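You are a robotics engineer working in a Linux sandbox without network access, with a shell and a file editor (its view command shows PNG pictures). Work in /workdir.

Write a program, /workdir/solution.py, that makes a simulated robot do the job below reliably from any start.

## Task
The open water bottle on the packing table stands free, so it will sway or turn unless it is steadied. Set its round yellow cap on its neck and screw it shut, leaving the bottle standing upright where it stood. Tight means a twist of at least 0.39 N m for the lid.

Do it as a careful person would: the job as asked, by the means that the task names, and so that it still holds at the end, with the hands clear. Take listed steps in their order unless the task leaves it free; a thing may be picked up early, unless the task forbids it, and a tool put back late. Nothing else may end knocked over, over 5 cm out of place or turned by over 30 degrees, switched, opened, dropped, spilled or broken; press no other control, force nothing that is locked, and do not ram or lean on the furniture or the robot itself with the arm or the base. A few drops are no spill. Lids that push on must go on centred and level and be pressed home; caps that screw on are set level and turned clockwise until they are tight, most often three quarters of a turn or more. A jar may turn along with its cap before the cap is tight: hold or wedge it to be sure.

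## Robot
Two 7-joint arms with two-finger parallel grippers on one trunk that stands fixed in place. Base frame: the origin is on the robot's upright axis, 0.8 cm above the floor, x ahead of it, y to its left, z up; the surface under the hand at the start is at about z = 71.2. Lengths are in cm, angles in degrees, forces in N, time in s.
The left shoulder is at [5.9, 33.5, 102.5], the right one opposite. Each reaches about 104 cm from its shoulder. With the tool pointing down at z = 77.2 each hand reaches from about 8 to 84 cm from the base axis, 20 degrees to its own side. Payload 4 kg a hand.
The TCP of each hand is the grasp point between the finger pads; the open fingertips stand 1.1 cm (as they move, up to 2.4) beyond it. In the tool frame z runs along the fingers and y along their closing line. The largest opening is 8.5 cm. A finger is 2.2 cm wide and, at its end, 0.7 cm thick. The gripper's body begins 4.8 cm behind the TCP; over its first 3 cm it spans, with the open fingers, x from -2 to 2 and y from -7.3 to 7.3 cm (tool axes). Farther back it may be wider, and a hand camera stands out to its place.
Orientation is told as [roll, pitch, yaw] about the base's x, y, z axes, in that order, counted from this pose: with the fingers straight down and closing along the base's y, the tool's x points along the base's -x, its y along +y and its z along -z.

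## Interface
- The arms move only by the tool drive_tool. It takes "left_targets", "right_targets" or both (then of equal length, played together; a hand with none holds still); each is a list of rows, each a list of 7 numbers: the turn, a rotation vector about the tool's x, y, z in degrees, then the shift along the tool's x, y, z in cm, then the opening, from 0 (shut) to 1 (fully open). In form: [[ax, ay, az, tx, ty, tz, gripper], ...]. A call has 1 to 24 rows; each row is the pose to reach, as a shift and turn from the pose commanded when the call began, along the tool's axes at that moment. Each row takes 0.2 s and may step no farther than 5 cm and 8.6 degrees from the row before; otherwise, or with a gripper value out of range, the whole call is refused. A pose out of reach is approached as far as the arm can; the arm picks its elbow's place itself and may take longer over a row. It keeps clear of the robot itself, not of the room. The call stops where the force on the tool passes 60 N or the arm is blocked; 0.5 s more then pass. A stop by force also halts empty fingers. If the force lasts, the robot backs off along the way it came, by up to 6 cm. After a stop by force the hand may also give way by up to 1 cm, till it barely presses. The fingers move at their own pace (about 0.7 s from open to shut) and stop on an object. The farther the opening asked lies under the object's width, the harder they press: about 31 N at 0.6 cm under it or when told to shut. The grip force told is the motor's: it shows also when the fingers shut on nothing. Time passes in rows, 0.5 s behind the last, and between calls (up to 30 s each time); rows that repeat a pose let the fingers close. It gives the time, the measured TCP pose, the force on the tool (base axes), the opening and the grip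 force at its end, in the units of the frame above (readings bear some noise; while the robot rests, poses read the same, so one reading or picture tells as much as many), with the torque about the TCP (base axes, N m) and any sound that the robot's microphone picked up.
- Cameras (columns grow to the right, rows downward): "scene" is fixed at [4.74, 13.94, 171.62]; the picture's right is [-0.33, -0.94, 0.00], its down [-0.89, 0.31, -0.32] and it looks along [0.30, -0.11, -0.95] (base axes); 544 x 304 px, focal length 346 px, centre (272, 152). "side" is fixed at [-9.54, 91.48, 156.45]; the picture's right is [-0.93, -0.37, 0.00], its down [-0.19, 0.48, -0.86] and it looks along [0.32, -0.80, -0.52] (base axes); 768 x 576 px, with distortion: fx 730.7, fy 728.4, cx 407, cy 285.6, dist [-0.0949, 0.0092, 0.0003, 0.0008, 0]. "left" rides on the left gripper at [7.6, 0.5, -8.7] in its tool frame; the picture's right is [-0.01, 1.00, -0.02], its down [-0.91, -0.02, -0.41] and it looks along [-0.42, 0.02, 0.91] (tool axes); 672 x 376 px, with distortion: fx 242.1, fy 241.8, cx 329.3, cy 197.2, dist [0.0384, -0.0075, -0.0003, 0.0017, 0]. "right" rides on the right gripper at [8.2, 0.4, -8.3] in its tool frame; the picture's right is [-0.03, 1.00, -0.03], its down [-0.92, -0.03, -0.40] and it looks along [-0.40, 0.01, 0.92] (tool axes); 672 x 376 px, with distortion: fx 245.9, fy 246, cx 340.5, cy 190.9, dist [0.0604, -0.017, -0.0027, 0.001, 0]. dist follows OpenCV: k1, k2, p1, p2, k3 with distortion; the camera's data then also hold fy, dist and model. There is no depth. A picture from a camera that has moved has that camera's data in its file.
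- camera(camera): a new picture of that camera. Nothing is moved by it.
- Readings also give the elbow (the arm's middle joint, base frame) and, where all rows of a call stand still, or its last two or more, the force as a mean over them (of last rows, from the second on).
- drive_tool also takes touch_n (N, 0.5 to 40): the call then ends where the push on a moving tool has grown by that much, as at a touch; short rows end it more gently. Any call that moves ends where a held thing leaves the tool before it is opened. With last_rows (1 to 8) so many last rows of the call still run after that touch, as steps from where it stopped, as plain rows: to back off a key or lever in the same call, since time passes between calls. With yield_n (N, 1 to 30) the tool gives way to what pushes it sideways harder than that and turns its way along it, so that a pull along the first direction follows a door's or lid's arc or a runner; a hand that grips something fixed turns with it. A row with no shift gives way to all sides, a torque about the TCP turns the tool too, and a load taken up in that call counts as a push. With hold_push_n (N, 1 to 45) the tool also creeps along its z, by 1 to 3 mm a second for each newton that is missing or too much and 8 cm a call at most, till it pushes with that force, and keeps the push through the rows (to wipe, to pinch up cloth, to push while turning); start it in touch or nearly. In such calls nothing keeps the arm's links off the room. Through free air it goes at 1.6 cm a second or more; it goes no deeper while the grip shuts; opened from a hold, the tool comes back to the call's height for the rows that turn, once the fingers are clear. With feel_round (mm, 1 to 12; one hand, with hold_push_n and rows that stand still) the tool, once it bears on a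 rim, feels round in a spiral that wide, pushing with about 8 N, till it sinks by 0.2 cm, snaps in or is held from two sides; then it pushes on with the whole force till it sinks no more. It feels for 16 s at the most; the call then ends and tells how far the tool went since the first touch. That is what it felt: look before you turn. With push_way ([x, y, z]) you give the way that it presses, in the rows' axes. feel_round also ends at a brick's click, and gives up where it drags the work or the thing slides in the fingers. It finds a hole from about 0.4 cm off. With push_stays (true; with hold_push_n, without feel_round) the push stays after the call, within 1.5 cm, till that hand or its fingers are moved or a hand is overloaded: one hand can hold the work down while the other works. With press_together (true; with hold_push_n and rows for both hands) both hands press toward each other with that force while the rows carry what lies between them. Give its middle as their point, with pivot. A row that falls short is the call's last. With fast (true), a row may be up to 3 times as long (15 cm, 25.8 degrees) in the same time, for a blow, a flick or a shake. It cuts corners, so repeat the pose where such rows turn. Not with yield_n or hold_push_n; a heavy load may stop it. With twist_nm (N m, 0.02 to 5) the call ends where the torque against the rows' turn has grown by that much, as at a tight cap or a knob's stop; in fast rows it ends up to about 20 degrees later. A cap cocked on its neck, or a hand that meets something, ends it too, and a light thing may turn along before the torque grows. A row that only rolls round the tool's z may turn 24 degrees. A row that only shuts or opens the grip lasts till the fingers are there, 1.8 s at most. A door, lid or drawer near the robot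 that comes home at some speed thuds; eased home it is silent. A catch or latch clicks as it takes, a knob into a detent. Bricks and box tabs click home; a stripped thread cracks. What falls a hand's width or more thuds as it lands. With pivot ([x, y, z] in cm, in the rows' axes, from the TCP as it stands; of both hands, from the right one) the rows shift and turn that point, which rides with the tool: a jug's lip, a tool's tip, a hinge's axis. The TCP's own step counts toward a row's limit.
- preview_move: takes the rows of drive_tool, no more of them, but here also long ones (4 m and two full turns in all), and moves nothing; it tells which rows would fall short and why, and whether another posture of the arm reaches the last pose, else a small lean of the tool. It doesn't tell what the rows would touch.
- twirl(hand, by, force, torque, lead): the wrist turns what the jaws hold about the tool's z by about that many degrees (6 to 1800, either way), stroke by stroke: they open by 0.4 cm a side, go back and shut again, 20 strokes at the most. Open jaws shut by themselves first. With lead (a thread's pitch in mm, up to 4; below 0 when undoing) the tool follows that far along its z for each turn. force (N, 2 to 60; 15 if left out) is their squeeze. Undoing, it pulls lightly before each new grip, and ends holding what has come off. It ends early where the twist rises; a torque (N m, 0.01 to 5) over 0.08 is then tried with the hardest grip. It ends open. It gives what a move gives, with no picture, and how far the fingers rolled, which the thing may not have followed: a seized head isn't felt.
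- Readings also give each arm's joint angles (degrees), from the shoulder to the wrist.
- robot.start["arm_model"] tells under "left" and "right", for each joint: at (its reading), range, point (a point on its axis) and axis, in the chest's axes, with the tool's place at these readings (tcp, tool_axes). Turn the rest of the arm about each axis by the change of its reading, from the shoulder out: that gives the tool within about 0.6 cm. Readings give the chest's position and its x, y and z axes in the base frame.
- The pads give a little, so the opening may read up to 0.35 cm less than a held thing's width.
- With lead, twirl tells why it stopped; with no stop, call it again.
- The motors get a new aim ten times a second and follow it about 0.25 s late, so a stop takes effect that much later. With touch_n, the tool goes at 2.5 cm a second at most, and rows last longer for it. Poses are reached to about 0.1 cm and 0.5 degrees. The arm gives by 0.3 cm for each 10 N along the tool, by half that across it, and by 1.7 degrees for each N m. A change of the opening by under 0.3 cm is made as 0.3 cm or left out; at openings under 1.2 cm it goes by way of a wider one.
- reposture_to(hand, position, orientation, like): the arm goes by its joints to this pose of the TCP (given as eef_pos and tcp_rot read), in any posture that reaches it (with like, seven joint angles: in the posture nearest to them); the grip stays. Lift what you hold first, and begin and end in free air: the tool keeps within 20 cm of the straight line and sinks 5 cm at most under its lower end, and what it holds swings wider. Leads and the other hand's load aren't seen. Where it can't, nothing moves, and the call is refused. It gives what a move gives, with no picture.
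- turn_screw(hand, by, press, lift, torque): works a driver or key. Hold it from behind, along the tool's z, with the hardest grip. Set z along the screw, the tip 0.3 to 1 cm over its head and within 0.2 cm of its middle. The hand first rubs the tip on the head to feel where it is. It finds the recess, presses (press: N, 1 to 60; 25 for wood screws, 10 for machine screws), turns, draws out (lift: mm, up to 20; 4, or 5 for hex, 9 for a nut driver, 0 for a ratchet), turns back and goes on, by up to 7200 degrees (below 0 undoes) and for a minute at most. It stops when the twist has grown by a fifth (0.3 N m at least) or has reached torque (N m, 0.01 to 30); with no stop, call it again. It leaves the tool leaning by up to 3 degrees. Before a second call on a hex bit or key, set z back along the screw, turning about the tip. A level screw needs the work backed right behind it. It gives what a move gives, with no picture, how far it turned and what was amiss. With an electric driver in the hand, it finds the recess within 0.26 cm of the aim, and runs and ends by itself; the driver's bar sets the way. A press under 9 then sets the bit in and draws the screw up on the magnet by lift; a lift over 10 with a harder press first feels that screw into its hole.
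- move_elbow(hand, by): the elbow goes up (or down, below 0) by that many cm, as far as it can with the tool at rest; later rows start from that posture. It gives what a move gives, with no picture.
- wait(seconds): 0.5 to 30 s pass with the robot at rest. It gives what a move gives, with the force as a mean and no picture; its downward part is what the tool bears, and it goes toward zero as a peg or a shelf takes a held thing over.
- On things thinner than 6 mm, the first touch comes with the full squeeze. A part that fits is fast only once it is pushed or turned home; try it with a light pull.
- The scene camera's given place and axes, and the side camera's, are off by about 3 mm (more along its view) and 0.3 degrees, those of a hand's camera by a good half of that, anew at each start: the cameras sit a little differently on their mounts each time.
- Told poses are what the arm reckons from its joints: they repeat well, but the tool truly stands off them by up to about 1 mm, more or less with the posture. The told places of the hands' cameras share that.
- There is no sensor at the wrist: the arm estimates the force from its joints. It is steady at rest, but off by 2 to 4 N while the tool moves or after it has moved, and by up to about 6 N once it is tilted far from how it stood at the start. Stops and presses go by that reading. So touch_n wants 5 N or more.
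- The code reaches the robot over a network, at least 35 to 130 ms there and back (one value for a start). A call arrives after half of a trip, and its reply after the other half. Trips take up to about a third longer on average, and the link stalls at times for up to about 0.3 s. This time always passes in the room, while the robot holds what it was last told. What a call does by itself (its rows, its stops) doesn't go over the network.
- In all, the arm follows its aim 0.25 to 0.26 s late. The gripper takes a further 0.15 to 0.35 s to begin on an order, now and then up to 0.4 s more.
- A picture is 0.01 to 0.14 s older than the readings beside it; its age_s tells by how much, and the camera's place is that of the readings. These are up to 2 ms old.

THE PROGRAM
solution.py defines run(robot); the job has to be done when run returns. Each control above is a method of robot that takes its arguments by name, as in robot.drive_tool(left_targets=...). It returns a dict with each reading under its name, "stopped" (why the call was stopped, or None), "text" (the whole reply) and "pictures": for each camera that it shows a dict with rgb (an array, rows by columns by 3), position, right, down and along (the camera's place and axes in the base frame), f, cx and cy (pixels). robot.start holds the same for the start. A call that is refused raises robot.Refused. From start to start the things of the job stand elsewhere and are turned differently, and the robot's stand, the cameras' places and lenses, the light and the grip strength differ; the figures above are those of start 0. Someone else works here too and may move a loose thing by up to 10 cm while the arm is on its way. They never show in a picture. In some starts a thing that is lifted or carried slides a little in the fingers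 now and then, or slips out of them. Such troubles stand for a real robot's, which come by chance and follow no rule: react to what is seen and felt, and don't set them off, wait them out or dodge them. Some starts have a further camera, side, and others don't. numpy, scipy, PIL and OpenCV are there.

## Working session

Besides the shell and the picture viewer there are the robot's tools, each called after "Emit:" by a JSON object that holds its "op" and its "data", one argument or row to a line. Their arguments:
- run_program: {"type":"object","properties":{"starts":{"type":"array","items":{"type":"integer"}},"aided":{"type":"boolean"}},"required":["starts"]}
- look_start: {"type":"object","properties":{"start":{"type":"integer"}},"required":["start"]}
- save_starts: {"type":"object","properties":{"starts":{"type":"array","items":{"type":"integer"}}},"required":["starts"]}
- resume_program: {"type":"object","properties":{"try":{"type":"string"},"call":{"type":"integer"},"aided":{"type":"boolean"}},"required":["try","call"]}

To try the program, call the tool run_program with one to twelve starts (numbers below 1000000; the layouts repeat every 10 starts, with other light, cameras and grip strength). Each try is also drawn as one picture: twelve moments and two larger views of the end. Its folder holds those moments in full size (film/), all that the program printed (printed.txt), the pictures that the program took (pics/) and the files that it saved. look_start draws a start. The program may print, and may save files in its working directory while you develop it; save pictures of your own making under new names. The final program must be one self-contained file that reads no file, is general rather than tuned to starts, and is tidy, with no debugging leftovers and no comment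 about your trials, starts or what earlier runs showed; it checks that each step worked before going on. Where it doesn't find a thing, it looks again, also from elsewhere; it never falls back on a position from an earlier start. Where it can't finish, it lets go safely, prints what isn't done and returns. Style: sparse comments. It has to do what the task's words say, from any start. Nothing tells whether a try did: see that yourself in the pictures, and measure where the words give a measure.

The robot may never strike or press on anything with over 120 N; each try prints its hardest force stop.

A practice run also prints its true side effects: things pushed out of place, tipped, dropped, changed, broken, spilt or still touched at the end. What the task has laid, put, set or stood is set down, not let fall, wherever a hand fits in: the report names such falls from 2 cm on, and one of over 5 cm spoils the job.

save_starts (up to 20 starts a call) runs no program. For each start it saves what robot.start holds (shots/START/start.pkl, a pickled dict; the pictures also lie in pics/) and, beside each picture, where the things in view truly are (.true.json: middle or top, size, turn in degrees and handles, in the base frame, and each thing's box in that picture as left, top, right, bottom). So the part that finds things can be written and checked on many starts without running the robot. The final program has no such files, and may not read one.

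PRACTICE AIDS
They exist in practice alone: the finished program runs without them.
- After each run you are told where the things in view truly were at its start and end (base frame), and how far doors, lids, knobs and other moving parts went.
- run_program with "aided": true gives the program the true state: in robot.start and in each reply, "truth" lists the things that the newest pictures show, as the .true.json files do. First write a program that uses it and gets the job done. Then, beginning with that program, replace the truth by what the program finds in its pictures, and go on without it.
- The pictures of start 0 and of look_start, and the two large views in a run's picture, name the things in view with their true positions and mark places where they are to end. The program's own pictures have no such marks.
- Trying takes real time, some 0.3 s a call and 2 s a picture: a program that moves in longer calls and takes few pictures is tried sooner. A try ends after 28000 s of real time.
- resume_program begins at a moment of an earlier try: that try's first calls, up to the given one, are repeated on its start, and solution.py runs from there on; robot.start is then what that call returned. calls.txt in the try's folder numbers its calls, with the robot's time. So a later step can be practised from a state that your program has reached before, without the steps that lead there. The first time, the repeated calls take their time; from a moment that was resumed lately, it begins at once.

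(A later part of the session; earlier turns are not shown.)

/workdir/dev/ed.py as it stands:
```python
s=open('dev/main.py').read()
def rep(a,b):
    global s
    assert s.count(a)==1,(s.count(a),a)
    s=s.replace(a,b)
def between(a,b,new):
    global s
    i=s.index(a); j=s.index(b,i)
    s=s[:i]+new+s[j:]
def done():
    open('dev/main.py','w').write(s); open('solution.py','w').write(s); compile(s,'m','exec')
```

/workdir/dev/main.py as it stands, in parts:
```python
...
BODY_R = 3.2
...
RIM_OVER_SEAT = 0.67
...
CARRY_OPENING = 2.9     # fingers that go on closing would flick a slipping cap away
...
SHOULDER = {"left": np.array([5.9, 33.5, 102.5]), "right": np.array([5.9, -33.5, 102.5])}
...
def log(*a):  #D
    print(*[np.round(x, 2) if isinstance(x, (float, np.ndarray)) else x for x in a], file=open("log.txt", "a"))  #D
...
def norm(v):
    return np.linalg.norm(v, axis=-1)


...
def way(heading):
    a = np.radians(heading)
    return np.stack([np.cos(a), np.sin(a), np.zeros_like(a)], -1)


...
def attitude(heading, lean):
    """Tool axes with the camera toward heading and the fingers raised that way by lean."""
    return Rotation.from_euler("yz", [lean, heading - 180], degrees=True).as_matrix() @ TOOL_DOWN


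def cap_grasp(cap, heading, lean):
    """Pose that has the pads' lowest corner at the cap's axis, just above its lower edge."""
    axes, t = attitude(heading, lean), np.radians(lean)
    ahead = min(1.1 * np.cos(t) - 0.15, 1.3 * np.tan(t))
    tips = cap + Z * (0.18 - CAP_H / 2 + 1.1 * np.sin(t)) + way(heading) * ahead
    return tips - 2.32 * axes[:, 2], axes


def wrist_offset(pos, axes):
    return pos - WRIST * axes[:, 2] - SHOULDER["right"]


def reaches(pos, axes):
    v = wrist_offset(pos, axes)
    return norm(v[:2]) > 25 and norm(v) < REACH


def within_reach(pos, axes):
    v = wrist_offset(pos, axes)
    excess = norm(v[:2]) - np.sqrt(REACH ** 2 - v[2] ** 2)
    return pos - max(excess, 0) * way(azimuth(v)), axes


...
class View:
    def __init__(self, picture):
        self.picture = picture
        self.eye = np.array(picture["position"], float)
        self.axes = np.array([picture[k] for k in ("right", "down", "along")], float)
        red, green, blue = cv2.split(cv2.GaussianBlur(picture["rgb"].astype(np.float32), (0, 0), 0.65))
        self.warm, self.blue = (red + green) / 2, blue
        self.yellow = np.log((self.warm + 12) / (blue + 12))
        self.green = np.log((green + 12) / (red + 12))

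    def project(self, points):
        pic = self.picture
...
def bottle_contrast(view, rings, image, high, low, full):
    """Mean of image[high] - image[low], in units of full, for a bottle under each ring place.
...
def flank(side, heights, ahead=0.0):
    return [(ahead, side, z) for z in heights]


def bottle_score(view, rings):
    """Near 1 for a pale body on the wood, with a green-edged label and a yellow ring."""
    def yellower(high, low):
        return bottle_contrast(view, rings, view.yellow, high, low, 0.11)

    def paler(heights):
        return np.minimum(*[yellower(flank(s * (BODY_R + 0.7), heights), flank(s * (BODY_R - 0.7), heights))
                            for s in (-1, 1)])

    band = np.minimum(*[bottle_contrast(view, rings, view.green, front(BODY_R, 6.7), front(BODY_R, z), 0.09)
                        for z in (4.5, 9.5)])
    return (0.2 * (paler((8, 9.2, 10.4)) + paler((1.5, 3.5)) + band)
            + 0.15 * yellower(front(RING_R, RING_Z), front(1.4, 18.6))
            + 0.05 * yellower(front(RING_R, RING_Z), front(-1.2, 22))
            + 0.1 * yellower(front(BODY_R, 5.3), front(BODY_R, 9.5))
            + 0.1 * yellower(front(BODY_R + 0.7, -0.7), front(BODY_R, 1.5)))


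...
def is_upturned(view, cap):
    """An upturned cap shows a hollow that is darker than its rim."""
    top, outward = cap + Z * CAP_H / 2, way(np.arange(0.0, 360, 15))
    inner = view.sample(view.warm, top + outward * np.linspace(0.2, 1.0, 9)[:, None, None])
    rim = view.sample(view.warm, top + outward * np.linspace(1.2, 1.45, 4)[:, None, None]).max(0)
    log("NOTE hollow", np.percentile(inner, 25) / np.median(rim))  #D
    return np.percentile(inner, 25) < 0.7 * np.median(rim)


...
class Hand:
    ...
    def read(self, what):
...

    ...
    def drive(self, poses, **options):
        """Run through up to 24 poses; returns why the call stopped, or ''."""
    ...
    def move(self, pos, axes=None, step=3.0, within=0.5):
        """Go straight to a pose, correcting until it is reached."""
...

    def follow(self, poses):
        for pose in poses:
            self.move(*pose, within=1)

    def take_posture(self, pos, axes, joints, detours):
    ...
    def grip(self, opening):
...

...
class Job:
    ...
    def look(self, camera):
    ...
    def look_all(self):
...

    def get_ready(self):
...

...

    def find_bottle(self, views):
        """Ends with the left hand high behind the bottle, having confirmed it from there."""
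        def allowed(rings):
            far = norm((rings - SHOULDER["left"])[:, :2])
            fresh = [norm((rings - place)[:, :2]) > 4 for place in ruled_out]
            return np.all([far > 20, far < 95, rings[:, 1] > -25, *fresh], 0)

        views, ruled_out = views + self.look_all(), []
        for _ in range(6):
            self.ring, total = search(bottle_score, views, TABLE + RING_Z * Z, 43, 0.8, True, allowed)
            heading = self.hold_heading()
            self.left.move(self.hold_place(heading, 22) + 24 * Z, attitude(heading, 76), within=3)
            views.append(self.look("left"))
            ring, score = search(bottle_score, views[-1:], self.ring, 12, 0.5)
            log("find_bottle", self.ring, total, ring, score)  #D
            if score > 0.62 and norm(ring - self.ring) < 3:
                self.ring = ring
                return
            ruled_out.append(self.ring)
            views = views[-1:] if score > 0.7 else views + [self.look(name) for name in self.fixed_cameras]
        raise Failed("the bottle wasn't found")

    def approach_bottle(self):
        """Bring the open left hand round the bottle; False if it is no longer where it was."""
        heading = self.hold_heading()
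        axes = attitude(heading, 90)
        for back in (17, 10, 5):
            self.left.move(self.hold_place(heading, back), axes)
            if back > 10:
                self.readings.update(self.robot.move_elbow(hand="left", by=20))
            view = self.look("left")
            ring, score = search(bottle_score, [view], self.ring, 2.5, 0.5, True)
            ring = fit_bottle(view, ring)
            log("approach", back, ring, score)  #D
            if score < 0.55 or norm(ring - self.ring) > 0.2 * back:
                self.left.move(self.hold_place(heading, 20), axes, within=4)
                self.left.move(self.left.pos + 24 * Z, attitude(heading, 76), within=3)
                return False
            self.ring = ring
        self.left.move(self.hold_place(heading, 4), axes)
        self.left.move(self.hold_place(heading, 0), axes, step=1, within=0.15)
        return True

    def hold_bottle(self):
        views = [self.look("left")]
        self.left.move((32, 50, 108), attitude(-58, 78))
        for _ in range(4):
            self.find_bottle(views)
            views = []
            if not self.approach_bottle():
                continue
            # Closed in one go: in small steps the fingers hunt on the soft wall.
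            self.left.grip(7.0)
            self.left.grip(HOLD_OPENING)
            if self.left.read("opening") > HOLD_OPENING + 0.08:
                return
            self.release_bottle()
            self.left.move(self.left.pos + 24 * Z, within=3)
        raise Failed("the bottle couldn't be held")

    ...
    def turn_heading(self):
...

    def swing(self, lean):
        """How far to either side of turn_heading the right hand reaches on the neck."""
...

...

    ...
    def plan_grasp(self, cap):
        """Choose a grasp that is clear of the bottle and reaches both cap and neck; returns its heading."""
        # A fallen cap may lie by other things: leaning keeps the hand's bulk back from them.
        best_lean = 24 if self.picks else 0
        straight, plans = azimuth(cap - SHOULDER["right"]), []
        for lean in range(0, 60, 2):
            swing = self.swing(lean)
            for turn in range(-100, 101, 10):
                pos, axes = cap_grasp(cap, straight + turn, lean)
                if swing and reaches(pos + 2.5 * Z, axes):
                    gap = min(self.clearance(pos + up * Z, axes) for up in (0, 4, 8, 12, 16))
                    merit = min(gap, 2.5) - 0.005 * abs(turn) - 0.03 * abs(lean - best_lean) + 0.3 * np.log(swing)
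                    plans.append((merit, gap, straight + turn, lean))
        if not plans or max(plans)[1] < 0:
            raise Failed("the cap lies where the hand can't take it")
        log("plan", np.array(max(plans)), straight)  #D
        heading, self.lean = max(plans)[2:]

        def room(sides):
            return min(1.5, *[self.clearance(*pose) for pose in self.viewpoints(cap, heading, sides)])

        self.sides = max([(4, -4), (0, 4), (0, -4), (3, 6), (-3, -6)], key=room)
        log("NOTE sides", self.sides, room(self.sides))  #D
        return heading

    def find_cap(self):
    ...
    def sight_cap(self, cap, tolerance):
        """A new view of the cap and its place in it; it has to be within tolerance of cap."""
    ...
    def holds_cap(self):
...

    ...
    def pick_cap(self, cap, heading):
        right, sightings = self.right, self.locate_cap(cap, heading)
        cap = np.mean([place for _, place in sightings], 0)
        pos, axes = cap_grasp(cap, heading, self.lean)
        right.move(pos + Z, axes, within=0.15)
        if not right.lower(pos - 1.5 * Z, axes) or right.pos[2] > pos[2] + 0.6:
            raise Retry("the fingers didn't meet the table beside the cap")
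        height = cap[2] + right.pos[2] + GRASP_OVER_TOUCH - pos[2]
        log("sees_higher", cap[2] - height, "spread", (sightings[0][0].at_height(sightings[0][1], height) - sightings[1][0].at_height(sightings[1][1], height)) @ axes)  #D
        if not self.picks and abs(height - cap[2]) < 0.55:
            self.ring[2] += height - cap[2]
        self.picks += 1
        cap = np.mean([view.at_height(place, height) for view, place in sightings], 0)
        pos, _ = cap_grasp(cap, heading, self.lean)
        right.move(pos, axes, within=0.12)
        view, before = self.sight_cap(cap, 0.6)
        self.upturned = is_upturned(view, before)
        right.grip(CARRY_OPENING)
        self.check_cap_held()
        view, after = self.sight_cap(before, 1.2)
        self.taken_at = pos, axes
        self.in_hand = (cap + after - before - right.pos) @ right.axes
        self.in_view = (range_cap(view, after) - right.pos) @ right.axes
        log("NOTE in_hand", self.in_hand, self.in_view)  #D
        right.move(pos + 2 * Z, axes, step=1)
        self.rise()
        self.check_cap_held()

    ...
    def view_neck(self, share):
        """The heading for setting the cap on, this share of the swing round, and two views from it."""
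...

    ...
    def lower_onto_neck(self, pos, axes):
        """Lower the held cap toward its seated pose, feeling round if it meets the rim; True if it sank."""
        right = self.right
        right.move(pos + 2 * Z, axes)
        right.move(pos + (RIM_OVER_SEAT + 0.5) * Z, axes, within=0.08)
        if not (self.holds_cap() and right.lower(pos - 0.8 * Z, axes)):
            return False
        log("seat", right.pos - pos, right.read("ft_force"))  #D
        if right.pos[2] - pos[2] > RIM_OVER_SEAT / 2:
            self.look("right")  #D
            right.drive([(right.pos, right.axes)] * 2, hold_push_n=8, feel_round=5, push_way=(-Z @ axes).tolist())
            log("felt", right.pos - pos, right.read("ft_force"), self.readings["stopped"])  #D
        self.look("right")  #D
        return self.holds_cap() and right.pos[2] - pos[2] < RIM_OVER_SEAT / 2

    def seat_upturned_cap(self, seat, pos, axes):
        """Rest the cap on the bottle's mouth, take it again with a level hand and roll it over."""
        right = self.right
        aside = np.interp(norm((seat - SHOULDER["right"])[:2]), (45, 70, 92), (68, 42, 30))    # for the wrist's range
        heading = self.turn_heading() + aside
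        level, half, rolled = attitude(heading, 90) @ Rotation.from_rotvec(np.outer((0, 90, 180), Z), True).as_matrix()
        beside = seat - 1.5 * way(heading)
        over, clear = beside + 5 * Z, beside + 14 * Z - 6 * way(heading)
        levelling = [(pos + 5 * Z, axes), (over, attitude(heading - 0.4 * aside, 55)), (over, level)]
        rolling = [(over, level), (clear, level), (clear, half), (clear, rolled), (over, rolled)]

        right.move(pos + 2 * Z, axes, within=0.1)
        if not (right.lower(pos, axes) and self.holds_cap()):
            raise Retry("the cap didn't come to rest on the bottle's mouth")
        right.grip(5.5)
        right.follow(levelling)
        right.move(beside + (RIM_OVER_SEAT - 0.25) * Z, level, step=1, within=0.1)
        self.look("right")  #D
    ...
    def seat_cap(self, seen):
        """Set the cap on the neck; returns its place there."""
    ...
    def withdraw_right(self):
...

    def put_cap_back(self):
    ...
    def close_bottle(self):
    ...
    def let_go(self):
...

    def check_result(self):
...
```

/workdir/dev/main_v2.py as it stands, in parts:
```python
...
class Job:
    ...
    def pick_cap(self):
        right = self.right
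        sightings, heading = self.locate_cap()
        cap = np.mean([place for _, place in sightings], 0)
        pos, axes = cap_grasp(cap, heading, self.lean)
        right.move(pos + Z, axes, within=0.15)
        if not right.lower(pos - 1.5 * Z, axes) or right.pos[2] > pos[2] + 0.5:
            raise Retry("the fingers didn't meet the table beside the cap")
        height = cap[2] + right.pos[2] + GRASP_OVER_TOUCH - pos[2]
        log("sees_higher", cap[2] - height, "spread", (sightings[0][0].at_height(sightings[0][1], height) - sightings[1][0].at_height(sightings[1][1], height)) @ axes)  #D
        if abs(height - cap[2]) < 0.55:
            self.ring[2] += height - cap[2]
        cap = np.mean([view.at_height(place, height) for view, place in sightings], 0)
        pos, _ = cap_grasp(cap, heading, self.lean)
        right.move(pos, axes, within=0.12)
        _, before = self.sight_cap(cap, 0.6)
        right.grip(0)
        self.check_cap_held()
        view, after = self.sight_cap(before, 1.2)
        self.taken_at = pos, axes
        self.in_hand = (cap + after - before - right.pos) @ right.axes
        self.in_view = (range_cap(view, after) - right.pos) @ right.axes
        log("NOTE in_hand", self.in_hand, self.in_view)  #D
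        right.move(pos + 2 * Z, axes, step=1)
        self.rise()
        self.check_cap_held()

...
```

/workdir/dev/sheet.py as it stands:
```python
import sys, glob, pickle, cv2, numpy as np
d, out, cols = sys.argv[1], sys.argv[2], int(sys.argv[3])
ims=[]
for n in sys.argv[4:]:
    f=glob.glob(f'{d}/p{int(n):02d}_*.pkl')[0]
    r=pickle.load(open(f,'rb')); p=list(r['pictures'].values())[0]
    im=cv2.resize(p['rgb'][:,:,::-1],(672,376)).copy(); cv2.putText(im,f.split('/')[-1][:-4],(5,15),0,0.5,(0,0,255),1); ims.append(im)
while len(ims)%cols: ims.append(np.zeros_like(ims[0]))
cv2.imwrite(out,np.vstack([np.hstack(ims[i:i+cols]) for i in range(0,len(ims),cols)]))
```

View /workdir/dev/s.png

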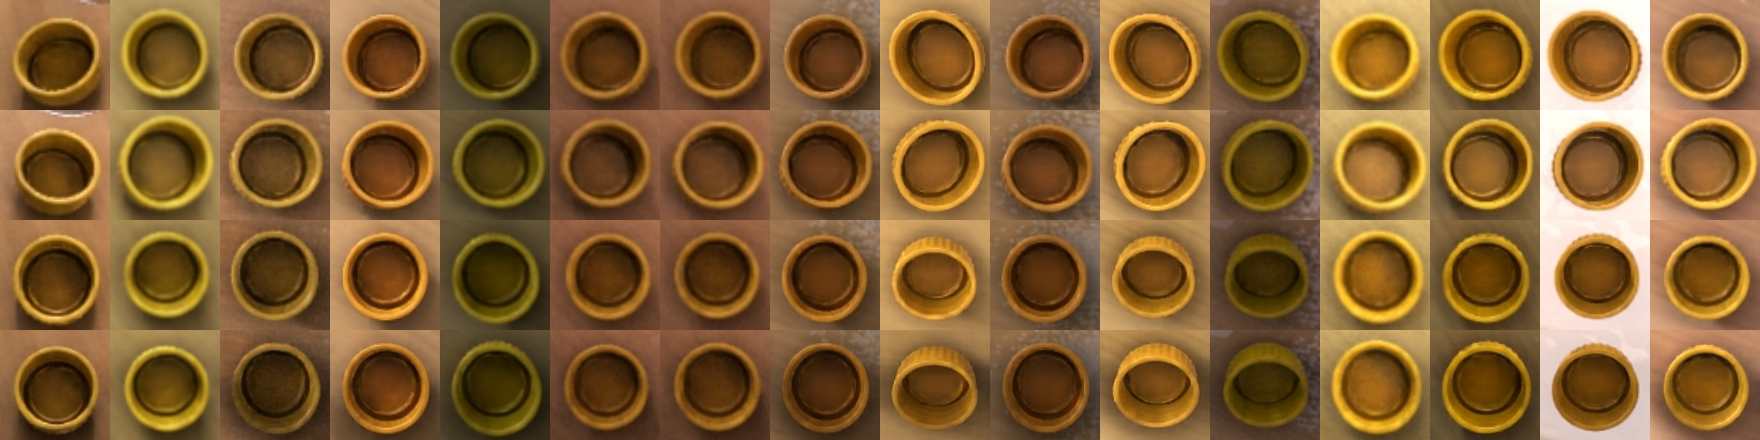

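```bash
cd /workdir && for d in 046_start10 046_start18 046_start16; do echo == $d; awk '/^(seat|held)/{c++} c>=2' runs/$d/log.txt | grep -v '^pic' | head -24 | sed -E 's/ +/ /g; s/ e [0-9.]+ o / o /' | cut -c1-150; done
```

```text
== 046_start10
seat [-0.03 0.09 0.53] [ 0.8 -0.9 -0.8]
 91.7 r [26.41 12.78 95.43] o 3.12 20.5 [56, 32, -16, 82, 9, 68, -42] 
felt [ 0.04 0.53 -0.06] [-0.3 -7.9 8. ] None
 92.5 r [26.31 12.63 95.98] o 3.12 19.8 [56, 32, -16, 81, 9, 70, -42] 
 93.2 r [26.48 13.17 98.01] o 3.12 20.1 [56, 31, -16, 79, 9, 71, -42] 
 94.0 r [26.47 12.79 97.91] o 3.12 20.2 [56, 30, -16, 79, 9, 72, -42] 
 94.8 r [26.4 12.77 97.5 ] o 3.12 19.8 [56, 31, -16, 79, 9, 72, -42] 
 97.6 r [26.43 12.82 96.31] o 3.12 20.1 [56, 32, -16, 80, 9, 70, -42] stopped in row 12 (right hand): the force on the tool changed by as mu 
 98.8 r [26.43 12.79 96.34] o 5.52 0.1 [56, 32, -16, 80, 9, 70, -42] 
 99.8 r [ 26.44 12.71 100.48] o 5.52 0.0 [56, 30, -17, 76, 9, 76, -41] 
 102.7 r [27.06 11.05 98.65] o 5.52 0.1 [-14, 48, -78, 122, 9, 10, 52] 
 104.6 r [27.25 11.11 98.69] o 5.52 0.1 [-14, 101, -93, 103, 16, 41, 82] 
 106.1 r [27.08 11.06 93.83] o 5.52 0.1 [-14, 106, -90, 102, 19, 42, 85] 
 106.9 r [27.2 11.09 94. ] o 5.52 0.0 [-14, 106, -90, 102, 19, 42, 85] 
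 108.5 r [27.27 11.12 93.97] o 3.16 21.6 [-14, 106, -90, 102, 19, 42, 85] 
 110.2 r [27.14 11.05 98.54] o 3.16 21.5 [-14, 101, -93, 104, 16, 40, 82] 
 112.3 r [ 30.75 6.37 107.81] o 3.16 21.0 [-19, 92, -100, 100, 10, 49, 76] 
 115.5 r [ 30.98 6.42 107.7 ] o 3.16 20.6 [-20, 75, -80, 100, -22, 53, 15] 
 118.6 r [ 30.95 6.43 107.66] o 3.16 20.1 [-14, 60, -59, 100, -46, 65, -54] 
 120.8 r [27.23 11. 98.71] o 3.16 20.1 [-7, 71, -56, 104, -46, 53, -43] 
 121.5 r [27.17 11.07 95.95] o 3.16 20.7 [-6, 74, -54, 103, -45, 53, -41] 
 122.3 r [27.13 11.07 95.14] o 3.16 20.2 [-6, 75, -54, 103, -45, 53, -40] 
 123.9 r [27.08 11.16 95. ] o 3.16 20.7 [-6, 75, -54, 103, -45, 53, -40] stopped in row 5 (right hand): the force on the tool changed by as muc 
 125.0 r [27.21 11.08 94.95] o 5.52 0.1 [-6, 75, -54, 103, -45, 53, -40] 
== 046_start18
seat [ 0.01 0.02 -0.02] [ 1. -1.1 2. ]
 77.8 r [47.77 5.35 96.62] o 3.13 18.6 [37, 39, -12, 66, 7, 76, -39] 
 78.7 r [47.62 5.32 96.18] o 3.13 18.8 [37, 40, -12, 66, 7, 76, -39] 
 79.4 r [47.73 5.28 96.37] o 3.13 18.9 [37, 39, -12, 66, 7, 75, -39] 
 83.7 r [47.72 5.34 94.38] o 3.13 18.5 [37, 40, -11, 68, 8, 72, -40] stopped in row 17 (right hand): the force on the tool changed by as mu 
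 85.0 r [47.72 5.34 94.38] o 5.51 0.0 [37, 40, -11, 68, 8, 72, -40] 
 86.0 r [47.55 5.27 99.38] o 5.51 0.1 [37, 38, -11, 63, 7, 80, -39] 
 90.0 r [48.21 5.11 97.69] o 5.51 0.1 [-19, 43, -65, 112, 6, 7, 44] stopped in row 12 (right hand): the arm was blocked (upper arm on some 
== 046_start16
seat [-0.04 0.15 0. ] [-0.7 0.3 0.5]
 82.3 r [37.46 -4.23 97.06] o 3.14 17.5 [39, 20, -5, 96, 2, 64, -36] 
 83.1 r [37.44 -4.12 97.05] o 3.14 17.3 [39, 20, -5, 96, 2, 64, -36] 
 86.2 r [37.47 -4.05 95.71] o 3.14 17.5 [39, 21, -5, 98, 2, 61, -36] stopped in row 12 (right hand): the force on the tool changed by as mu 
 87.5 r [37.36 -4.04 95.72] o 5.57 0.0 [39, 21, -5, 98, 2, 61, -36] 
 88.5 r [ 37.48 -4.18 100.01] o 5.57 0.1 [39, 19, -5, 93, 2, 68, -36] 
 92.4 r [38. -5.52 98.17] o 5.57 0.0 [-41, 32, -62, 129, -61, 28, 126] 
 94.2 r [37.93 -5.65 98.1 ] o 5.57 0.0 [-35, 70, -54, 108, -40, 60, 136] 
 95.8 r [37.99 -5.65 93.44] o 5.57 0.0 [-34, 76, -51, 106, -37, 58, 140] 
 97.2 r [37.99 -5.65 93.46] o 3.2 17.0 [-34, 76, -51, 106, -37, 58, 140] 
 98.4 r [37.96 -5.55 98.25] o 3.2 16.9 [-35, 70, -54, 108, -40, 60, 136] 
 99.8 r [ 40.12 -11.29 107.2 ] o 3.2 16.9 [-43, 60, -58, 102, -40, 73, 126] 
 103.0 r [ 40.19 -11.16 107.13] o 3.2 17.3 [-33, 50, -38, 103, -52, 85, 47] 
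 106.2 r [ 40.15 -11.18 107.08] o 3.2 16.8 [-22, 45, -20, 103, -58, 95, -36] 
 107.5 r [38.03 -5.55 98.19] o 3.2 16.7 [-16, 56, -20, 108, -61, 84, -24] 
 108.3 r [38. -5.59 95.42] o 3.2 17.0 [-15, 59, -20, 108, -60, 82, -21] 
 109.1 r [38.01 -5.71 94.63] o 3.2 16.8 [-15, 60, -19, 108, -60, 82, -20] 
 109.9 r [37.91 -5.58 94.64] o 3.2 16.9 [-15, 60, -19, 108, -60, 82, -20] 
 112.0 r [37.92 -5.51 94.05] o 3.17 17.8 [-15, 61, -19, 107, -60, 82, -20] stopped in row 8 (right hand): the force on the tool changed by as muc 
 113.4 r [37.95 -5.61 94.07] o 5.47 0.1 [-15, 61, -19, 107, -60, 82, -20] 
 114.3 r [37.93 -5.59 98.2 ] o 5.47 0.0 [-16, 55, -20, 109, -61, 83, -23] 
 115.7 r [ 40.28 -11.25 107.13] o 5.47 0.0 [-22, 45, -20, 103, -58, 95, -36] 
 118.9 r [ 40.18 -11.16 107.18] o 5.47 0.0 [-32, 50, -37, 103, -52, 86, 48] 
 122.1 r [ 40.16 -11.21 107.18] o 5.47 0.0 [-42, 59, -57, 102, -40, 73, 126] 
```

```bash
cd /workdir && awk '/NOTE ---- real/{c=1} c' runs/046_start10/log.txt | grep -v '^pic' | awk '/^held/{c=1} c' | head -30 | tail -16| sed -E 's/ +/ /g; s/ e [0-9.]+ o / o /' | cut -c1-170; grep -h '^seat\|^felt' runs/04[0-6]*/log.txt | awk '{print}' | sed -E 's/ +/ /g; s/\[ /[/g' | awk '$1=="felt" || $4+0>0.3' | cut -c1-100
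```

```text
 228.2 r [27.24 11.48 95.96] o 3.12 21.2 [-10, 81, -64, 103, -34, 45, -51] 
 228.9 r [27.17 11.54 95.25] o 3.12 21.2 [-10, 82, -64, 103, -33, 45, -50] 
 229.7 r [27.17 11.53 95.23] o 3.12 21.2 [-10, 82, -64, 103, -33, 46, -50] 
 230.5 r [27.12 11.51 95.18] o 3.12 21.4 [-10, 82, -64, 103, -33, 46, -50] 
 231.2 r [27.12 11.51 95.2 ] o 3.12 21.1 [-10, 82, -64, 103, -33, 46, -50] 
 232.0 r [27.15 11.46 95.14] o 3.12 21.1 [-10, 82, -64, 103, -33, 45, -50] 
 233.7 r [27.17 11.46 94.92] o 3.12 21.1 [-10, 82, -63, 103, -33, 45, -50] stopped in row 6 (right hand): the force on the tool changed by as muc 
seat [-0. -0.03 1. ] [ 3.6 -7. -1.8]
 250.9 r [26.69 11.52 94.43] o 3.12 21.3 [-8, 80, -62, 102, -34, 47, -50] 
felt [-0.48 0.03 0.51] [ 9.2 -9.7 4.1] None
 251.9 r [26.81 11.65 98.28] o 3.12 21.1 [-10, 77, -64, 104, -37, 46, -51] 
 253.3 r [ 31. 6.69 107.69] o 3.12 21.0 [-17, 66, -68, 100, -37, 58, -61] 
 256.4 r [ 30.91 6.89 107.66] o 3.12 20.9 [-20, 83, -89, 100, -9, 49, 3] 
 259.6 r [ 30.87 6.77 107.72] o 3.12 20.8 [-17, 99, -109, 100, 24, 51, 64] 
 261.1 r [27.13 11.52 98.61] o 3.12 20.5 [-12, 108, -101, 103, 31, 43, 69] 
 266.5 r [27.21 11.55 94.96] o 3.12 20.4 [-13, 112, -99, 102, 32, 44, 72] 
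seat [-0.02 0. 0.67] True
felt [-1.68 -0.38 0.63] None
seat [-0.06 0.02 0.68] True
felt [-1.45 -0.1 0.71] stopped in row 2 (right hand): it sank and bears again, or is held from two s
seat [-0.1 -0.01 0.64] True
felt [-0.25 -0.54 -0.37] None
seat [-0.04 0.01 0.62] True
felt [-0.75 -0.52 0.61] None
seat [0.02 -0.05 0.68] True
felt [-1.2 0.13 0.59] None
seat [-0.02 -0.05 0.64] True
felt [-0.53 -0.43 0.58] None
seat [0.02 -0.01 0.68] True
felt [-1.07 0.62 0.61] None
seat [-0.04 -0.03 0.73] [-0.3 1.4 0.4]
felt [-0.05 0.13 0.09] [-0.2 0.5 0. ] stopped in row 2 (right hand): it sank and bears again, or is 
seat [0.03 0.07 0.64] [-1.2 0.7 1.5]
felt [-0.22 0.1 -0.01] [0.3 1. 0.2] stopped in row 2 (right hand): it sank and bears again, or is he
seat [-0.05 0.04 0.48] [1.7 4.8 -2.8]
felt [-0.01 0.2 -0.05] [1.8 4.3 -3.4] stopped in row 2 (right hand): it sank and bears again, or is 
seat [0.02 0.01 0.59] [4.1 -0.6 -0.8]
felt [-0.11 -0.42 0.07] [4. -1.8 -1.8] stopped in row 2 (right hand): it sank and bears again, or is
seat [0.02 0.02 0.61] [1.2 -1.8 1.9]
felt [-0.11 -0.32 -0.01] [2.2 0.3 1. ] stopped in row 2 (right hand): it sank and bears again, or is
seat [-0.01 0.08 0.65] [0.1 -0.1 1.7]
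felt [0.19 0.07 0. ] [0.1 0. 1. ] stopped in row 2 (right hand): it sank and bears again, or is held
seat [-0.03 0.09 0.53] [0.8 -0.9 -0.8]
felt [0.04 0.53 -0.06] [-0.3 -7.9 8. ] None
seat [-0. -0.03 1. ] [3.6 -7. -1.8]
felt [-0.48 0.03 0.51] [9.2 -9.7 4.1] None
seat [-0.04 0.03 0.67] [-0.4 0.6 0. ]
felt [0.22 0.01 0.02] [-2.3 1.3 1. ] stopped in row 2 (right hand): it sank and bears again, or is h
seat [0.05 0.04 0.72] [-1.1 0.3 1.1]
felt [-0.16 0.11 -0.01] [0.1 0.6 1.3] stopped in row 2 (right hand): it sank and bears again, or is 
```

```bash
cd /workdir && ls runs/046_start10/*.pkl | tail -42 | head -14; grep -n 'pic 4[5-9]\|pic 50\|^ring' runs/046_start10/log.txt | cut -c1-150; python dev/sheet.py runs/046_start10 dev/s.png 3 47 48 49
```

```text
runs/046_start10/p09_scene_look_all.pkl
runs/046_start10/p10_left_find_bottle.pkl
runs/046_start10/p11_left_approach_bottle.pkl
runs/046_start10/p12_left_approach_bottle.pkl
runs/046_start10/p13_left_approach_bottle.pkl
runs/046_start10/p14_left_look_all.pkl
runs/046_start10/p15_right_look_all.pkl
runs/046_start10/p16_scene_look_all.pkl
runs/046_start10/p17_right_view_neck.pkl
runs/046_start10/p18_right_view_neck.pkl
runs/046_start10/p19_right_sight_cap.pkl
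runs/046_start10/p20_right_sight_cap.pkl
runs/046_start10/p21_right_sight_cap.pkl
runs/046_start10/p22_right_sight_cap.pkl
72:ring [26.21 12.23 92.36] [-0.02  0.03  0.  ] [0.59 0.73]
183:pic 45 right sight_cap [([26.3, 12.4, 83.5], 166.0, 1), ([45.7, -10.5, 73.1], 129.0, 180)]
188:ring [26.24 12.67 92.36] [-0.12 -0.08 -0.05] [0.5  0.46]
190:pic 46 right sight_cap [([26.3, 12.4, 83.5], 166.0, 1), ([28.9, 8.4, 96.3], 130.0, 180)]
200:pic 47 right seat_upturned_cap [([26.3, 12.5, 83.4], 166.0, 1), ([26.3, 12.6, 94.7], 134.0, 179)]
215:pic 48 right lower_onto_neck [([26.3, 12.4, 83.2], 166.0, 2), ([26.3, 12.6, 94.3], 124.0, 8)]
218:pic 49 right lower_onto_neck [([26.1, 12.6, 83.1], 166.0, 1), ([25.8, 12.6, 93.8], 126.0, 4)]
235:pic 50 left check_result [([26.4, 12.6, 83.0], 166.0, 0), ([26.6, 12.4, 94.3], 132.0, 180)]
```

View /workdir/dev/s.png

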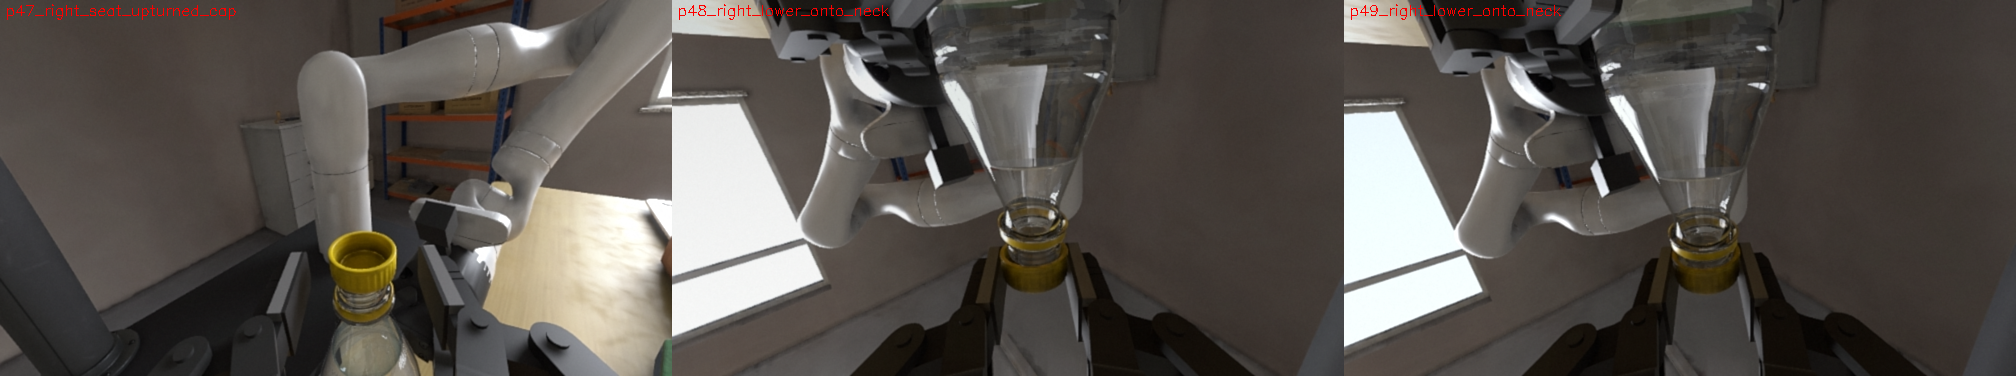

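```bash
cd /workdir && cp dev/main.py dev/main_v4.py && python - <<'E'
import sys; sys.path.insert(0,'dev')
from ed import *
rep('''        self.green = np.log((green + 12) / (red + 12))
''','''        self.green = np.log((green + 12) / (red + 12))
        self.white = np.log(blue + 12)
''')
between('def bottle_score','    band = ','''def bottle_score(view, rings):
    """Near 1 for a pale body against wood or a dark floor, with a green-edged label and a yellow ring."""
    def yellower(high, low):
        return bottle_contrast(view, rings, view.yellow, high, low, 0.11)

    def paler(heights):
        sides = [(flank(s * (BODY_R - 0.7), heights), flank(s * (BODY_R + 0.7), heights)) for s in (-1, 1)]
        return np.minimum(*[np.maximum(yellower(beside, body), bottle_contrast(view, rings, view.white, body, beside, 0.8))
                            for body, beside in sides])

''')
rep('< 0.7 * np.median(rim)','< 0.72 * np.median(rim)')
rep('''        view, before = self.sight_cap(cap, 0.6)
        self.upturned = is_upturned(view, before)
''','''        _, before = self.sight_cap(cap, 0.6)
''')
rep('''        cap = np.mean([place for _, place in sightings], 0)
        pos, axes = cap_grasp''','''        self.upturned = all(is_upturned(*sighting) for sighting in sightings)
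        cap = np.mean([place for _, place in sightings], 0)
        pos, axes = cap_grasp''')
rep('''    def find_bottle(self, views):''','''    def find_bottle(self):''')
rep('''        views, ruled_out = views + self.look_all(), []
''','''        self.left.move((42, 46, 113), attitude(-78, 68), within=3)
        views, ruled_out = [self.look("left")], []
        self.left.move((32, 50, 108), attitude(-58, 78), within=3)
        views += self.look_all()
''')
rep('score > 0.62 and','score > 0.57 and')
rep('''        views = [self.look("left")]
        self.left.move((32, 50, 108), attitude(-58, 78))
        for _ in range(4):
            self.find_bottle(views)
            views = []
''','''        for _ in range(4):
            self.find_bottle()
''')
rep('''if swing and reaches(pos + 2.5 * Z, axes):''','''if swing and reaches(pos + 2.5 * Z, axes, nearest=31):''')
rep('''def reaches(pos, axes):
    v = wrist_offset(pos, axes)
    return norm(v[:2]) > 25 and''','''def reaches(pos, axes, nearest=25):
    v = wrist_offset(pos, axes)
    return norm(v[:2]) > nearest and''')
done()
E
cat > dev/e11.py <<'E'


def run(robot):
    job = Job(robot)
    job.get_ready()
    t = robot.start["truth"]; t = t["things"] if isinstance(t, dict) else t
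    seat = np.array([o["centre"] for o in t if o["name"] == "water bottle"][0]) + 13 * Z
    job.ring = seat - 3.3 * Z
    right = job.right
    lean = min(l for l in range(0, 60, 2) if job.swing(l) >= 20)
    az = job.turn_heading()
    pos, axes = cap_grasp(seat, az - job.swing(lean), lean)
    def show(tag):
        print(tag, np.round(right.read("joint angles")).astype(int).tolist(), "elbow y", round(right.read("elbow")[1]))
    for variant in ("elbow",):
        right.move(*within_reach(pos + 5 * Z, axes), within=2)
        aside = np.interp(norm((seat - SHOULDER["right"])[:2]), (45, 70, 92), (68, 42, 30))
        heading = az + aside
        level, half, rolled = attitude(heading, 90) @ Rotation.from_rotvec(np.outer((0, 90, 180), Z), True).as_matrix()
        beside = seat - 1.5 * way(heading)
        over, clear = beside + 5 * Z, beside + 14 * Z - 6 * way(heading)
        path = [(over, attitude(az + s * aside, l)) for s, l in ((0.3, max(lean, 15)), (0.6, max(lean, 30)), (0.8, 50), (1, 70), (1, 90))]
        path += [(clear, level), (clear, half), (clear, rolled), (over, rolled)]
        try:
            for p in path + path[::-1][1:] + [within_reach(pos + 5 * Z, axes)]:
                right.move(*p, within=1)
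                y = round(right.read("elbow")[1])
                job.readings.update(robot.move_elbow(hand="right", by=20))
                show(y)
        except Exception as e:
            print(e); show("fail")
E
cat dev/main.py dev/e11.py > solution.py
```

```text
(no output)
```

Emit:
{"op": "run_program", "data": {
  "starts": [18,16,15],
  "aided": true
}}

```text
start 18: the program ran to its end; ended at 81 s after 41 calls; force stops 0; side effects: none; picture: runs/047_start18/film.png
truly, at the start (base frame, cm): water bottle middle [47.7, 5.2, 81.9], turned -152.0 degrees; storage box rear latch middle [62.6, 22.6, 85.2], turned to 92.0 degrees (shut 0.0, open 120.0); lid middle [54.2, -3.2, 71.9], turned 84.0 degrees; cotton swab pack middle [68.0, -7.6, 77.5], turned 90.0 degrees; cotton swab pack middle [69.7, -24.9, 77.5], turned 93.0 degrees; cotton swab pack middle [69.4, -19.5, 75.7], turned 93.0 degrees; cotton swab pack middle [69.5, -13.4, 75.7], turned 93.0 degrees; cotton swab pack middle [70.9, -25.6, 75.7], turned 93.0 degrees; cotton swab pack middle [70.2, -18.9, 73.9], turned 93.0 degrees; cotton swab pack middle [70.1, -7.1, 75.7], turned 92.0 degrees
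truly, at the end (base frame, cm): water bottle middle [47.7, 5.2, 81.9], turned -152.0 degrees; storage box rear latch middle [62.6, 22.6, 85.2], turned to 92.0 degrees (shut 0.0, open 120.0); lid middle [54.2, -3.2, 71.9], turned 84.0 degrees; spare zip bag middle [58.9, 11.3, 71.4]; spare zip bag middle [59.0, 11.5, 71.5]; spare zip bag middle [59.2, 12.1, 71.6]; spare zip bag middle [59.4, 11.9, 71.4]; spare zip bag middle [59.1, 12.2, 71.3]; spare zip bag middle [59.5, 11.8, 71.3]; cotton swab pack middle [68.7, -0.6, 75.7], turned 91.0 degrees; cotton swab pack middle [68.0, -7.6, 77.5], turned 90.0 degrees; cotton swab pack middle [69.0, -0.3, 73.9], turned 91.0 degrees; cotton swab pack middle [70.1, -7.1, 75.7], turned 92.0 degrees; cotton swab pack middle [70.8, 0.8, 72.1], turned 91.0 degrees; cotton swab pack middle [70.7, -6.6, 73.9], turned 93.0 degrees; cotton swab pack middle [69.5, -13.4, 75.7], turned 93.0 degrees
truly, parts that move: storage box rear latch turns from 0 (shut) to 120 (open) degrees: 92 at the start, 92 to 92 on the way, 92 at the end
-26 [29, 27, -14, 83, 2, 56, 18] elbow y -24
-31 [16, 24, -19, 95, -20, 42, 57] elbow y -29
-38 [2, 29, -22, 103, -56, 43, 108] elbow y -33
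-39 [1, 40, -13, 101, -73, 67, 137] elbow y -33
-37 [0, 53, -12, 102, -84, 82, 154] elbow y -34
-37 [-7, 43, -11, 100, -80, 89, 142] elbow y -37
-35 [-4, 42, -6, 100, -82, 92, 52] elbow y -35
-34 [-1, 42, -2, 101, -83, 94, -38] elbow y -34
-31 [4, 52, -5, 102, -87, 87, -26] elbow y -31
-34 [-1, 42, -2, 101, -83, 94, -38] elbow y -34
-35 [-4, 42, -6, 100, -81, 92, 52] elbow y -35
-37 [-7, 43, -11, 100, -80, 88, 142] elbow y -37
-34 [0, 53, -12, 102, -85, 82, 154] elbow y -34
-31 [6, 40, -6, 101, -76, 71, 138] elbow y -31
-28 [18, 27, 1, 104, -66, 52, 115] elbow y -28
-23 [41, 23, 16, 96, -39, 48, 72] elbow y -23
-16 [51, 26, 20, 84, -18, 58, 33] elbow y -19
-11 [52, 37, 20, 60, -12, 85, -26] elbow y -13

start 16: the program ran to its end; ended at 81 s after 43 calls; force stops 0; side effects: none; picture: runs/047_start16/film.png
truly, at the start (base frame, cm): water bottle middle [37.2, -4.0, 82.5], turned -140.0 degrees; storage box rear latch middle [60.0, 9.3, 85.9], turned to 92.0 degrees (shut 0.0, open 120.0); cotton swab pack middle [61.5, -38.6, 78.2], turned 87.0 degrees; cotton swab pack middle [61.8, -21.2, 78.2], turned 84.0 degrees; cotton swab pack middle [61.7, -33.3, 76.4], turned 87.0 degrees; cotton swab pack middle [62.6, -27.2, 76.4], turned 87.0 degrees; sponge middle [51.4, 23.4, 73.5]; cotton swab pack middle [62.5, -39.5, 76.4], turned 87.0 degrees; cotton swab pack middle [62.6, -32.7, 74.6], turned 87.0 degrees; cotton swab pack middle [63.9, -21.0, 76.4], turned 85.0 degrees; cotton swab pack middle [63.9, -26.7, 74.6], turned 87.0 degrees; cotton swab pack middle [63.6, -39.0, 74.6], turned 87.0 degrees; cotton swab middle [66.7, 19.5, 76.9], turned 111.0 degrees; cotton swab pack middle [63.3, -14.4, 76.4], turned 84.0 degrees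; cotton swab pack middle [63.8, -31.8, 72.8], turned 87.0 degrees; cotton swab pack middle [64.6, -20.6, 74.6], turned 86.0 degrees
truly, at the end (base frame, cm): water bottle middle [37.2, -4.0, 82.5], turned -140.0 degrees; storage box rear latch middle [60.0, 9.3, 85.9], turned to 92.0 degrees (shut 0.0, open 120.0); lid middle [46.6, -11.1, 72.5], turned 137.0 degrees; spare zip bag middle [55.0, -1.5, 72.0]; spare zip bag middle [55.1, -1.3, 72.2]; spare zip bag middle [55.3, -0.7, 72.2]; spare zip bag middle [55.5, -0.9, 72.1]; spare zip bag middle [55.3, -0.6, 72.0]; spare zip bag middle [55.6, -1.0, 71.9]; cotton swab pack middle [63.3, -14.4, 76.4], turned 84.0 degrees; cotton swab pack middle [61.8, -21.2, 78.2], turned 84.0 degrees; cotton swab pack middle [63.7, -14.2, 74.6], turned 84.0 degrees; cotton swab pack middle [63.9, -21.0, 76.4], turned 85.0 degrees; sponge middle [51.4, 23.4, 73.5]; cotton swab pack middle [65.6, -13.3, 72.8], turned 84.0 degrees; cotton swab pack middle [64.6, -20.6, 74.6], turned 86.0 degrees
truly, parts that move: storage box rear latch turns from 0 (shut) to 120 (open) degrees: 92 at the start, 92 to 92 on the way, 92 at the end
-31 [25, 10, -12, 106, -6, 51, 31] elbow y -31
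-34 [-6, 10, -32, 114, -30, 45, 78] elbow y -34
-41 [-19, 21, -33, 116, -50, 54, 120] elbow y -38
-44 [-14, 38, -21, 109, -55, 75, 141] elbow y -40
-44 [-6, 50, -6, 110, -67, 94, 159] elbow y -37
-41 [-15, 40, -9, 104, -63, 102, 145] elbow y -41
-39 [-12, 40, -5, 103, -64, 105, 56] elbow y -39
-39 [-12, 40, -5, 104, -64, 105, -34] elbow y -39
-37 [-6, 50, -7, 110, -66, 94, -21] elbow y -37
-39 [-12, 40, -6, 104, -64, 104, -34] elbow y -39
-43 [-14, 40, -7, 103, -63, 103, 55] elbow y -40
-44 [-18, 41, -13, 104, -62, 100, 144] elbow y -42
-40 [-4, 50, -3, 110, -67, 96, 160] elbow y -36
-33 [2, 35, 1, 109, -62, 86, 148] elbow y -33
-31 [11, 18, 5, 117, -60, 65, 129] elbow y -31
-30 [34, 8, 14, 114, -38, 51, 86] elbow y -30
-27 [62, 9, 30, 108, -15, 52, 39] elbow y -27
-19 [58, 18, 20, 90, -7, 73, -28] elbow y -22

start 15: the program ran to its end; ended at 82 s after 41 calls; force stops 0; side effects: none; picture: runs/047_start15/film.png
truly, at the start (base frame, cm): water bottle middle [74.5, 14.9, 83.3], turned -31.0 degrees
truly, at the end (base frame, cm): water bottle middle [74.5, 14.9, 83.3], turned -31.0 degrees; storage box rear latch middle [94.0, 3.6, 86.6], turned to 92.0 degrees (shut 0.0, open 120.0); sponge middle [85.1, 19.7, 74.2]; cotton swab middle [100.5, 13.9, 77.6], turned 112.0 degrees; cotton swab middle [98.7, 14.2, 75.4], turned 104.0 degrees; cotton swab middle [98.0, 14.8, 74.7], turned 102.0 degrees; cotton swab middle [100.7, 12.7, 76.7], turned -78.0 degrees; cotton swab middle [101.5, 12.2, 77.3], turned 87.0 degrees; cotton swab middle [101.4, 11.6, 76.8], turned 111.0 degrees; cotton swab middle [99.1, 14.2, 74.4], turned 84.0 degrees; cotton swab middle [100.8, 12.0, 75.9], turned 113.0 degrees; cotton swab middle [102.0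, 8.6, 77.4], turned 152.0 degrees; cotton swab middle [100.3, 14.5, 74.9], turned 105.0 degrees; spare zip bag middle [89.5, -6.5, 73.0]; lid middle [78.2, -12.4, 73.3], turned 138.0 degrees; cotton swab middle [102.9, 12.8, 77.2], turned 143.0 degrees
truly, parts that move: storage box rear latch turns from 0 (shut) to 120 (open) degrees: 92 at the start, 92 to 92 on the way, 92 at the end
-16 [29, 56, -10, 31, 1, 62, 13] elbow y -16
-17 [27, 60, -14, 23, -1, 68, 26] elbow y -17
-27 [20, 51, -11, 55, -35, 39, 60] elbow y -23
-35 [16, 53, -6, 67, -86, 44, 113] elbow y -24
-27 [18, 61, 2, 72, -119, 65, 139] elbow y -22
-26 [14, 49, 3, 80, -113, 67, 133] elbow y -26
-29 [8, 50, -8, 79, -108, 62, 45] elbow y -29
-32 [9, 49, -5, 79, -109, 62, -45] elbow y -28
-25 [13, 61, -7, 72, -114, 60, -38] elbow y -25
-29 [9, 50, -6, 79, -109, 62, -45] elbow y -28
-25 [16, 49, 6, 80, -114, 68, 42] elbow y -25
-21 [17, 49, 9, 80, -116, 70, 132] elbow y -24
-21 [20, 61, 7, 72, -121, 68, 138] elbow y -21
-19 [26, 54, 16, 67, -99, 56, 112] elbow y -19
-13 [35, 51, 26, 56, -70, 51, 73] elbow y -15
-12 [35, 60, 32, 25, -45, 72, 35] elbow y -12
-11 [37, 56, 23, 32, -32, 64, 23] elbow y -12
-7 [47, 57, 32, 28, -16, 68, -18] elbow y -8
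```

```bash
cd /workdir && python - <<'E'
import sys; sys.path.insert(0,'dev')
from ed import *
rep('''    def follow(self, poses):
        for pose in poses:
            self.move(*pose, within=1)
''','''    def raise_elbow(self):
        self.readings.update(self.robot.move_elbow(hand=self.name, by=20))

    def follow(self, poses):
        """Go through widely differing attitudes without letting the elbow swing out."""
        for pose in poses:
            self.move(*pose, within=1)
            self.raise_elbow()
''')
rep('''self.readings.update(self.robot.move_elbow(hand="left", by=20))''','''self.left.raise_elbow()''')
rep('''        levelling = [(pos + 5 * Z, axes), (over, attitude(heading - 0.4 * aside, 55)), (over, level)]
''','''        levelling = [(over, attitude(heading - rest * aside, max(lean, self.lean)))
                     for rest, lean in ((0.7, 15), (0.4, 30), (0.2, 50), (0, 70), (0, 90))]
        levelling = [within_reach(*pose) for pose in [(pos + 5 * Z, axes), *levelling]]
''')
between('''        if right.pos[2] - pos[2] > RIM_OVER_SEAT / 2:
''','''        self.look("right")  #D
        return self.holds_cap()''','''        for feel in ({}, {"feel_round": 5}):
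            if right.pos[2] - pos[2] > RIM_OVER_SEAT / 2:
                self.look("right")  #D
                right.drive([(right.pos, right.axes)] * 4, hold_push_n=8, push_way=(-Z @ axes).tolist(), **feel)
                log("felt", right.pos - pos, right.read("ft_force"), self.readings["stopped"])  #D
''')
done()
E
cat > dev/e10.py <<'E'


def run(robot):
    # harness: lay the cap back upside down, then run the real recovery; first finds are displaced on purpose
    job = Job(robot)
    job.get_ready()
    fb = job.find_bottle
    def wrong():
        fb(); job.ring = job.ring + [4, -6, 0]; job.find_bottle = fb
    job.find_bottle = wrong
    job.hold_bottle()
    right = job.right
    right.asked = 5.5
    lower, real = job.lower_onto_neck, right.lower
    def rest(pos, axes):
        right.move(pos + 2 * Z, axes); right.move(pos + 1.2 * Z, axes, within=0.08)
        return real(pos - Z, axes)
    global RIM_OVER_SEAT
    keep = RIM_OVER_SEAT
    try:
        cap = job.find_cap(); heading = job.plan_grasp(cap); neck = job.view_neck(1)
        job.pick_cap(cap, heading); taken = job.taken_at
        job.upturned, job.lower_onto_neck, RIM_OVER_SEAT = True, rest, 0.5
        right.lower = lambda pos, axes: real(pos - 0.5 * Z, axes)
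        job.seat_cap(neck)
        RIM_OVER_SEAT, job.lower_onto_neck, right.lower = keep, lower, real
        right.move(right.pos + 0.62 * Z, within=0.1)
        right.grip(CARRY_OPENING)
        job.taken_at = taken
    except Retry as e:
        log("RETRY first", e)
    RIM_OVER_SEAT, job.lower_onto_neck, right.lower = keep, lower, real
    job.put_cap_back(); job.withdraw_right()
    log("NOTE ---- real")
    fc = job.find_cap
    def off():
        job.find_cap = fc
        return fc() + [-3, -6, 0]
    job.find_cap = off
    try:
        job.close_bottle()
    except Failed as e:
        print(e)
    job.let_go(); job.check_result()
E
cat dev/main.py dev/e10.py > solution.py
```

```text
(no output)
```

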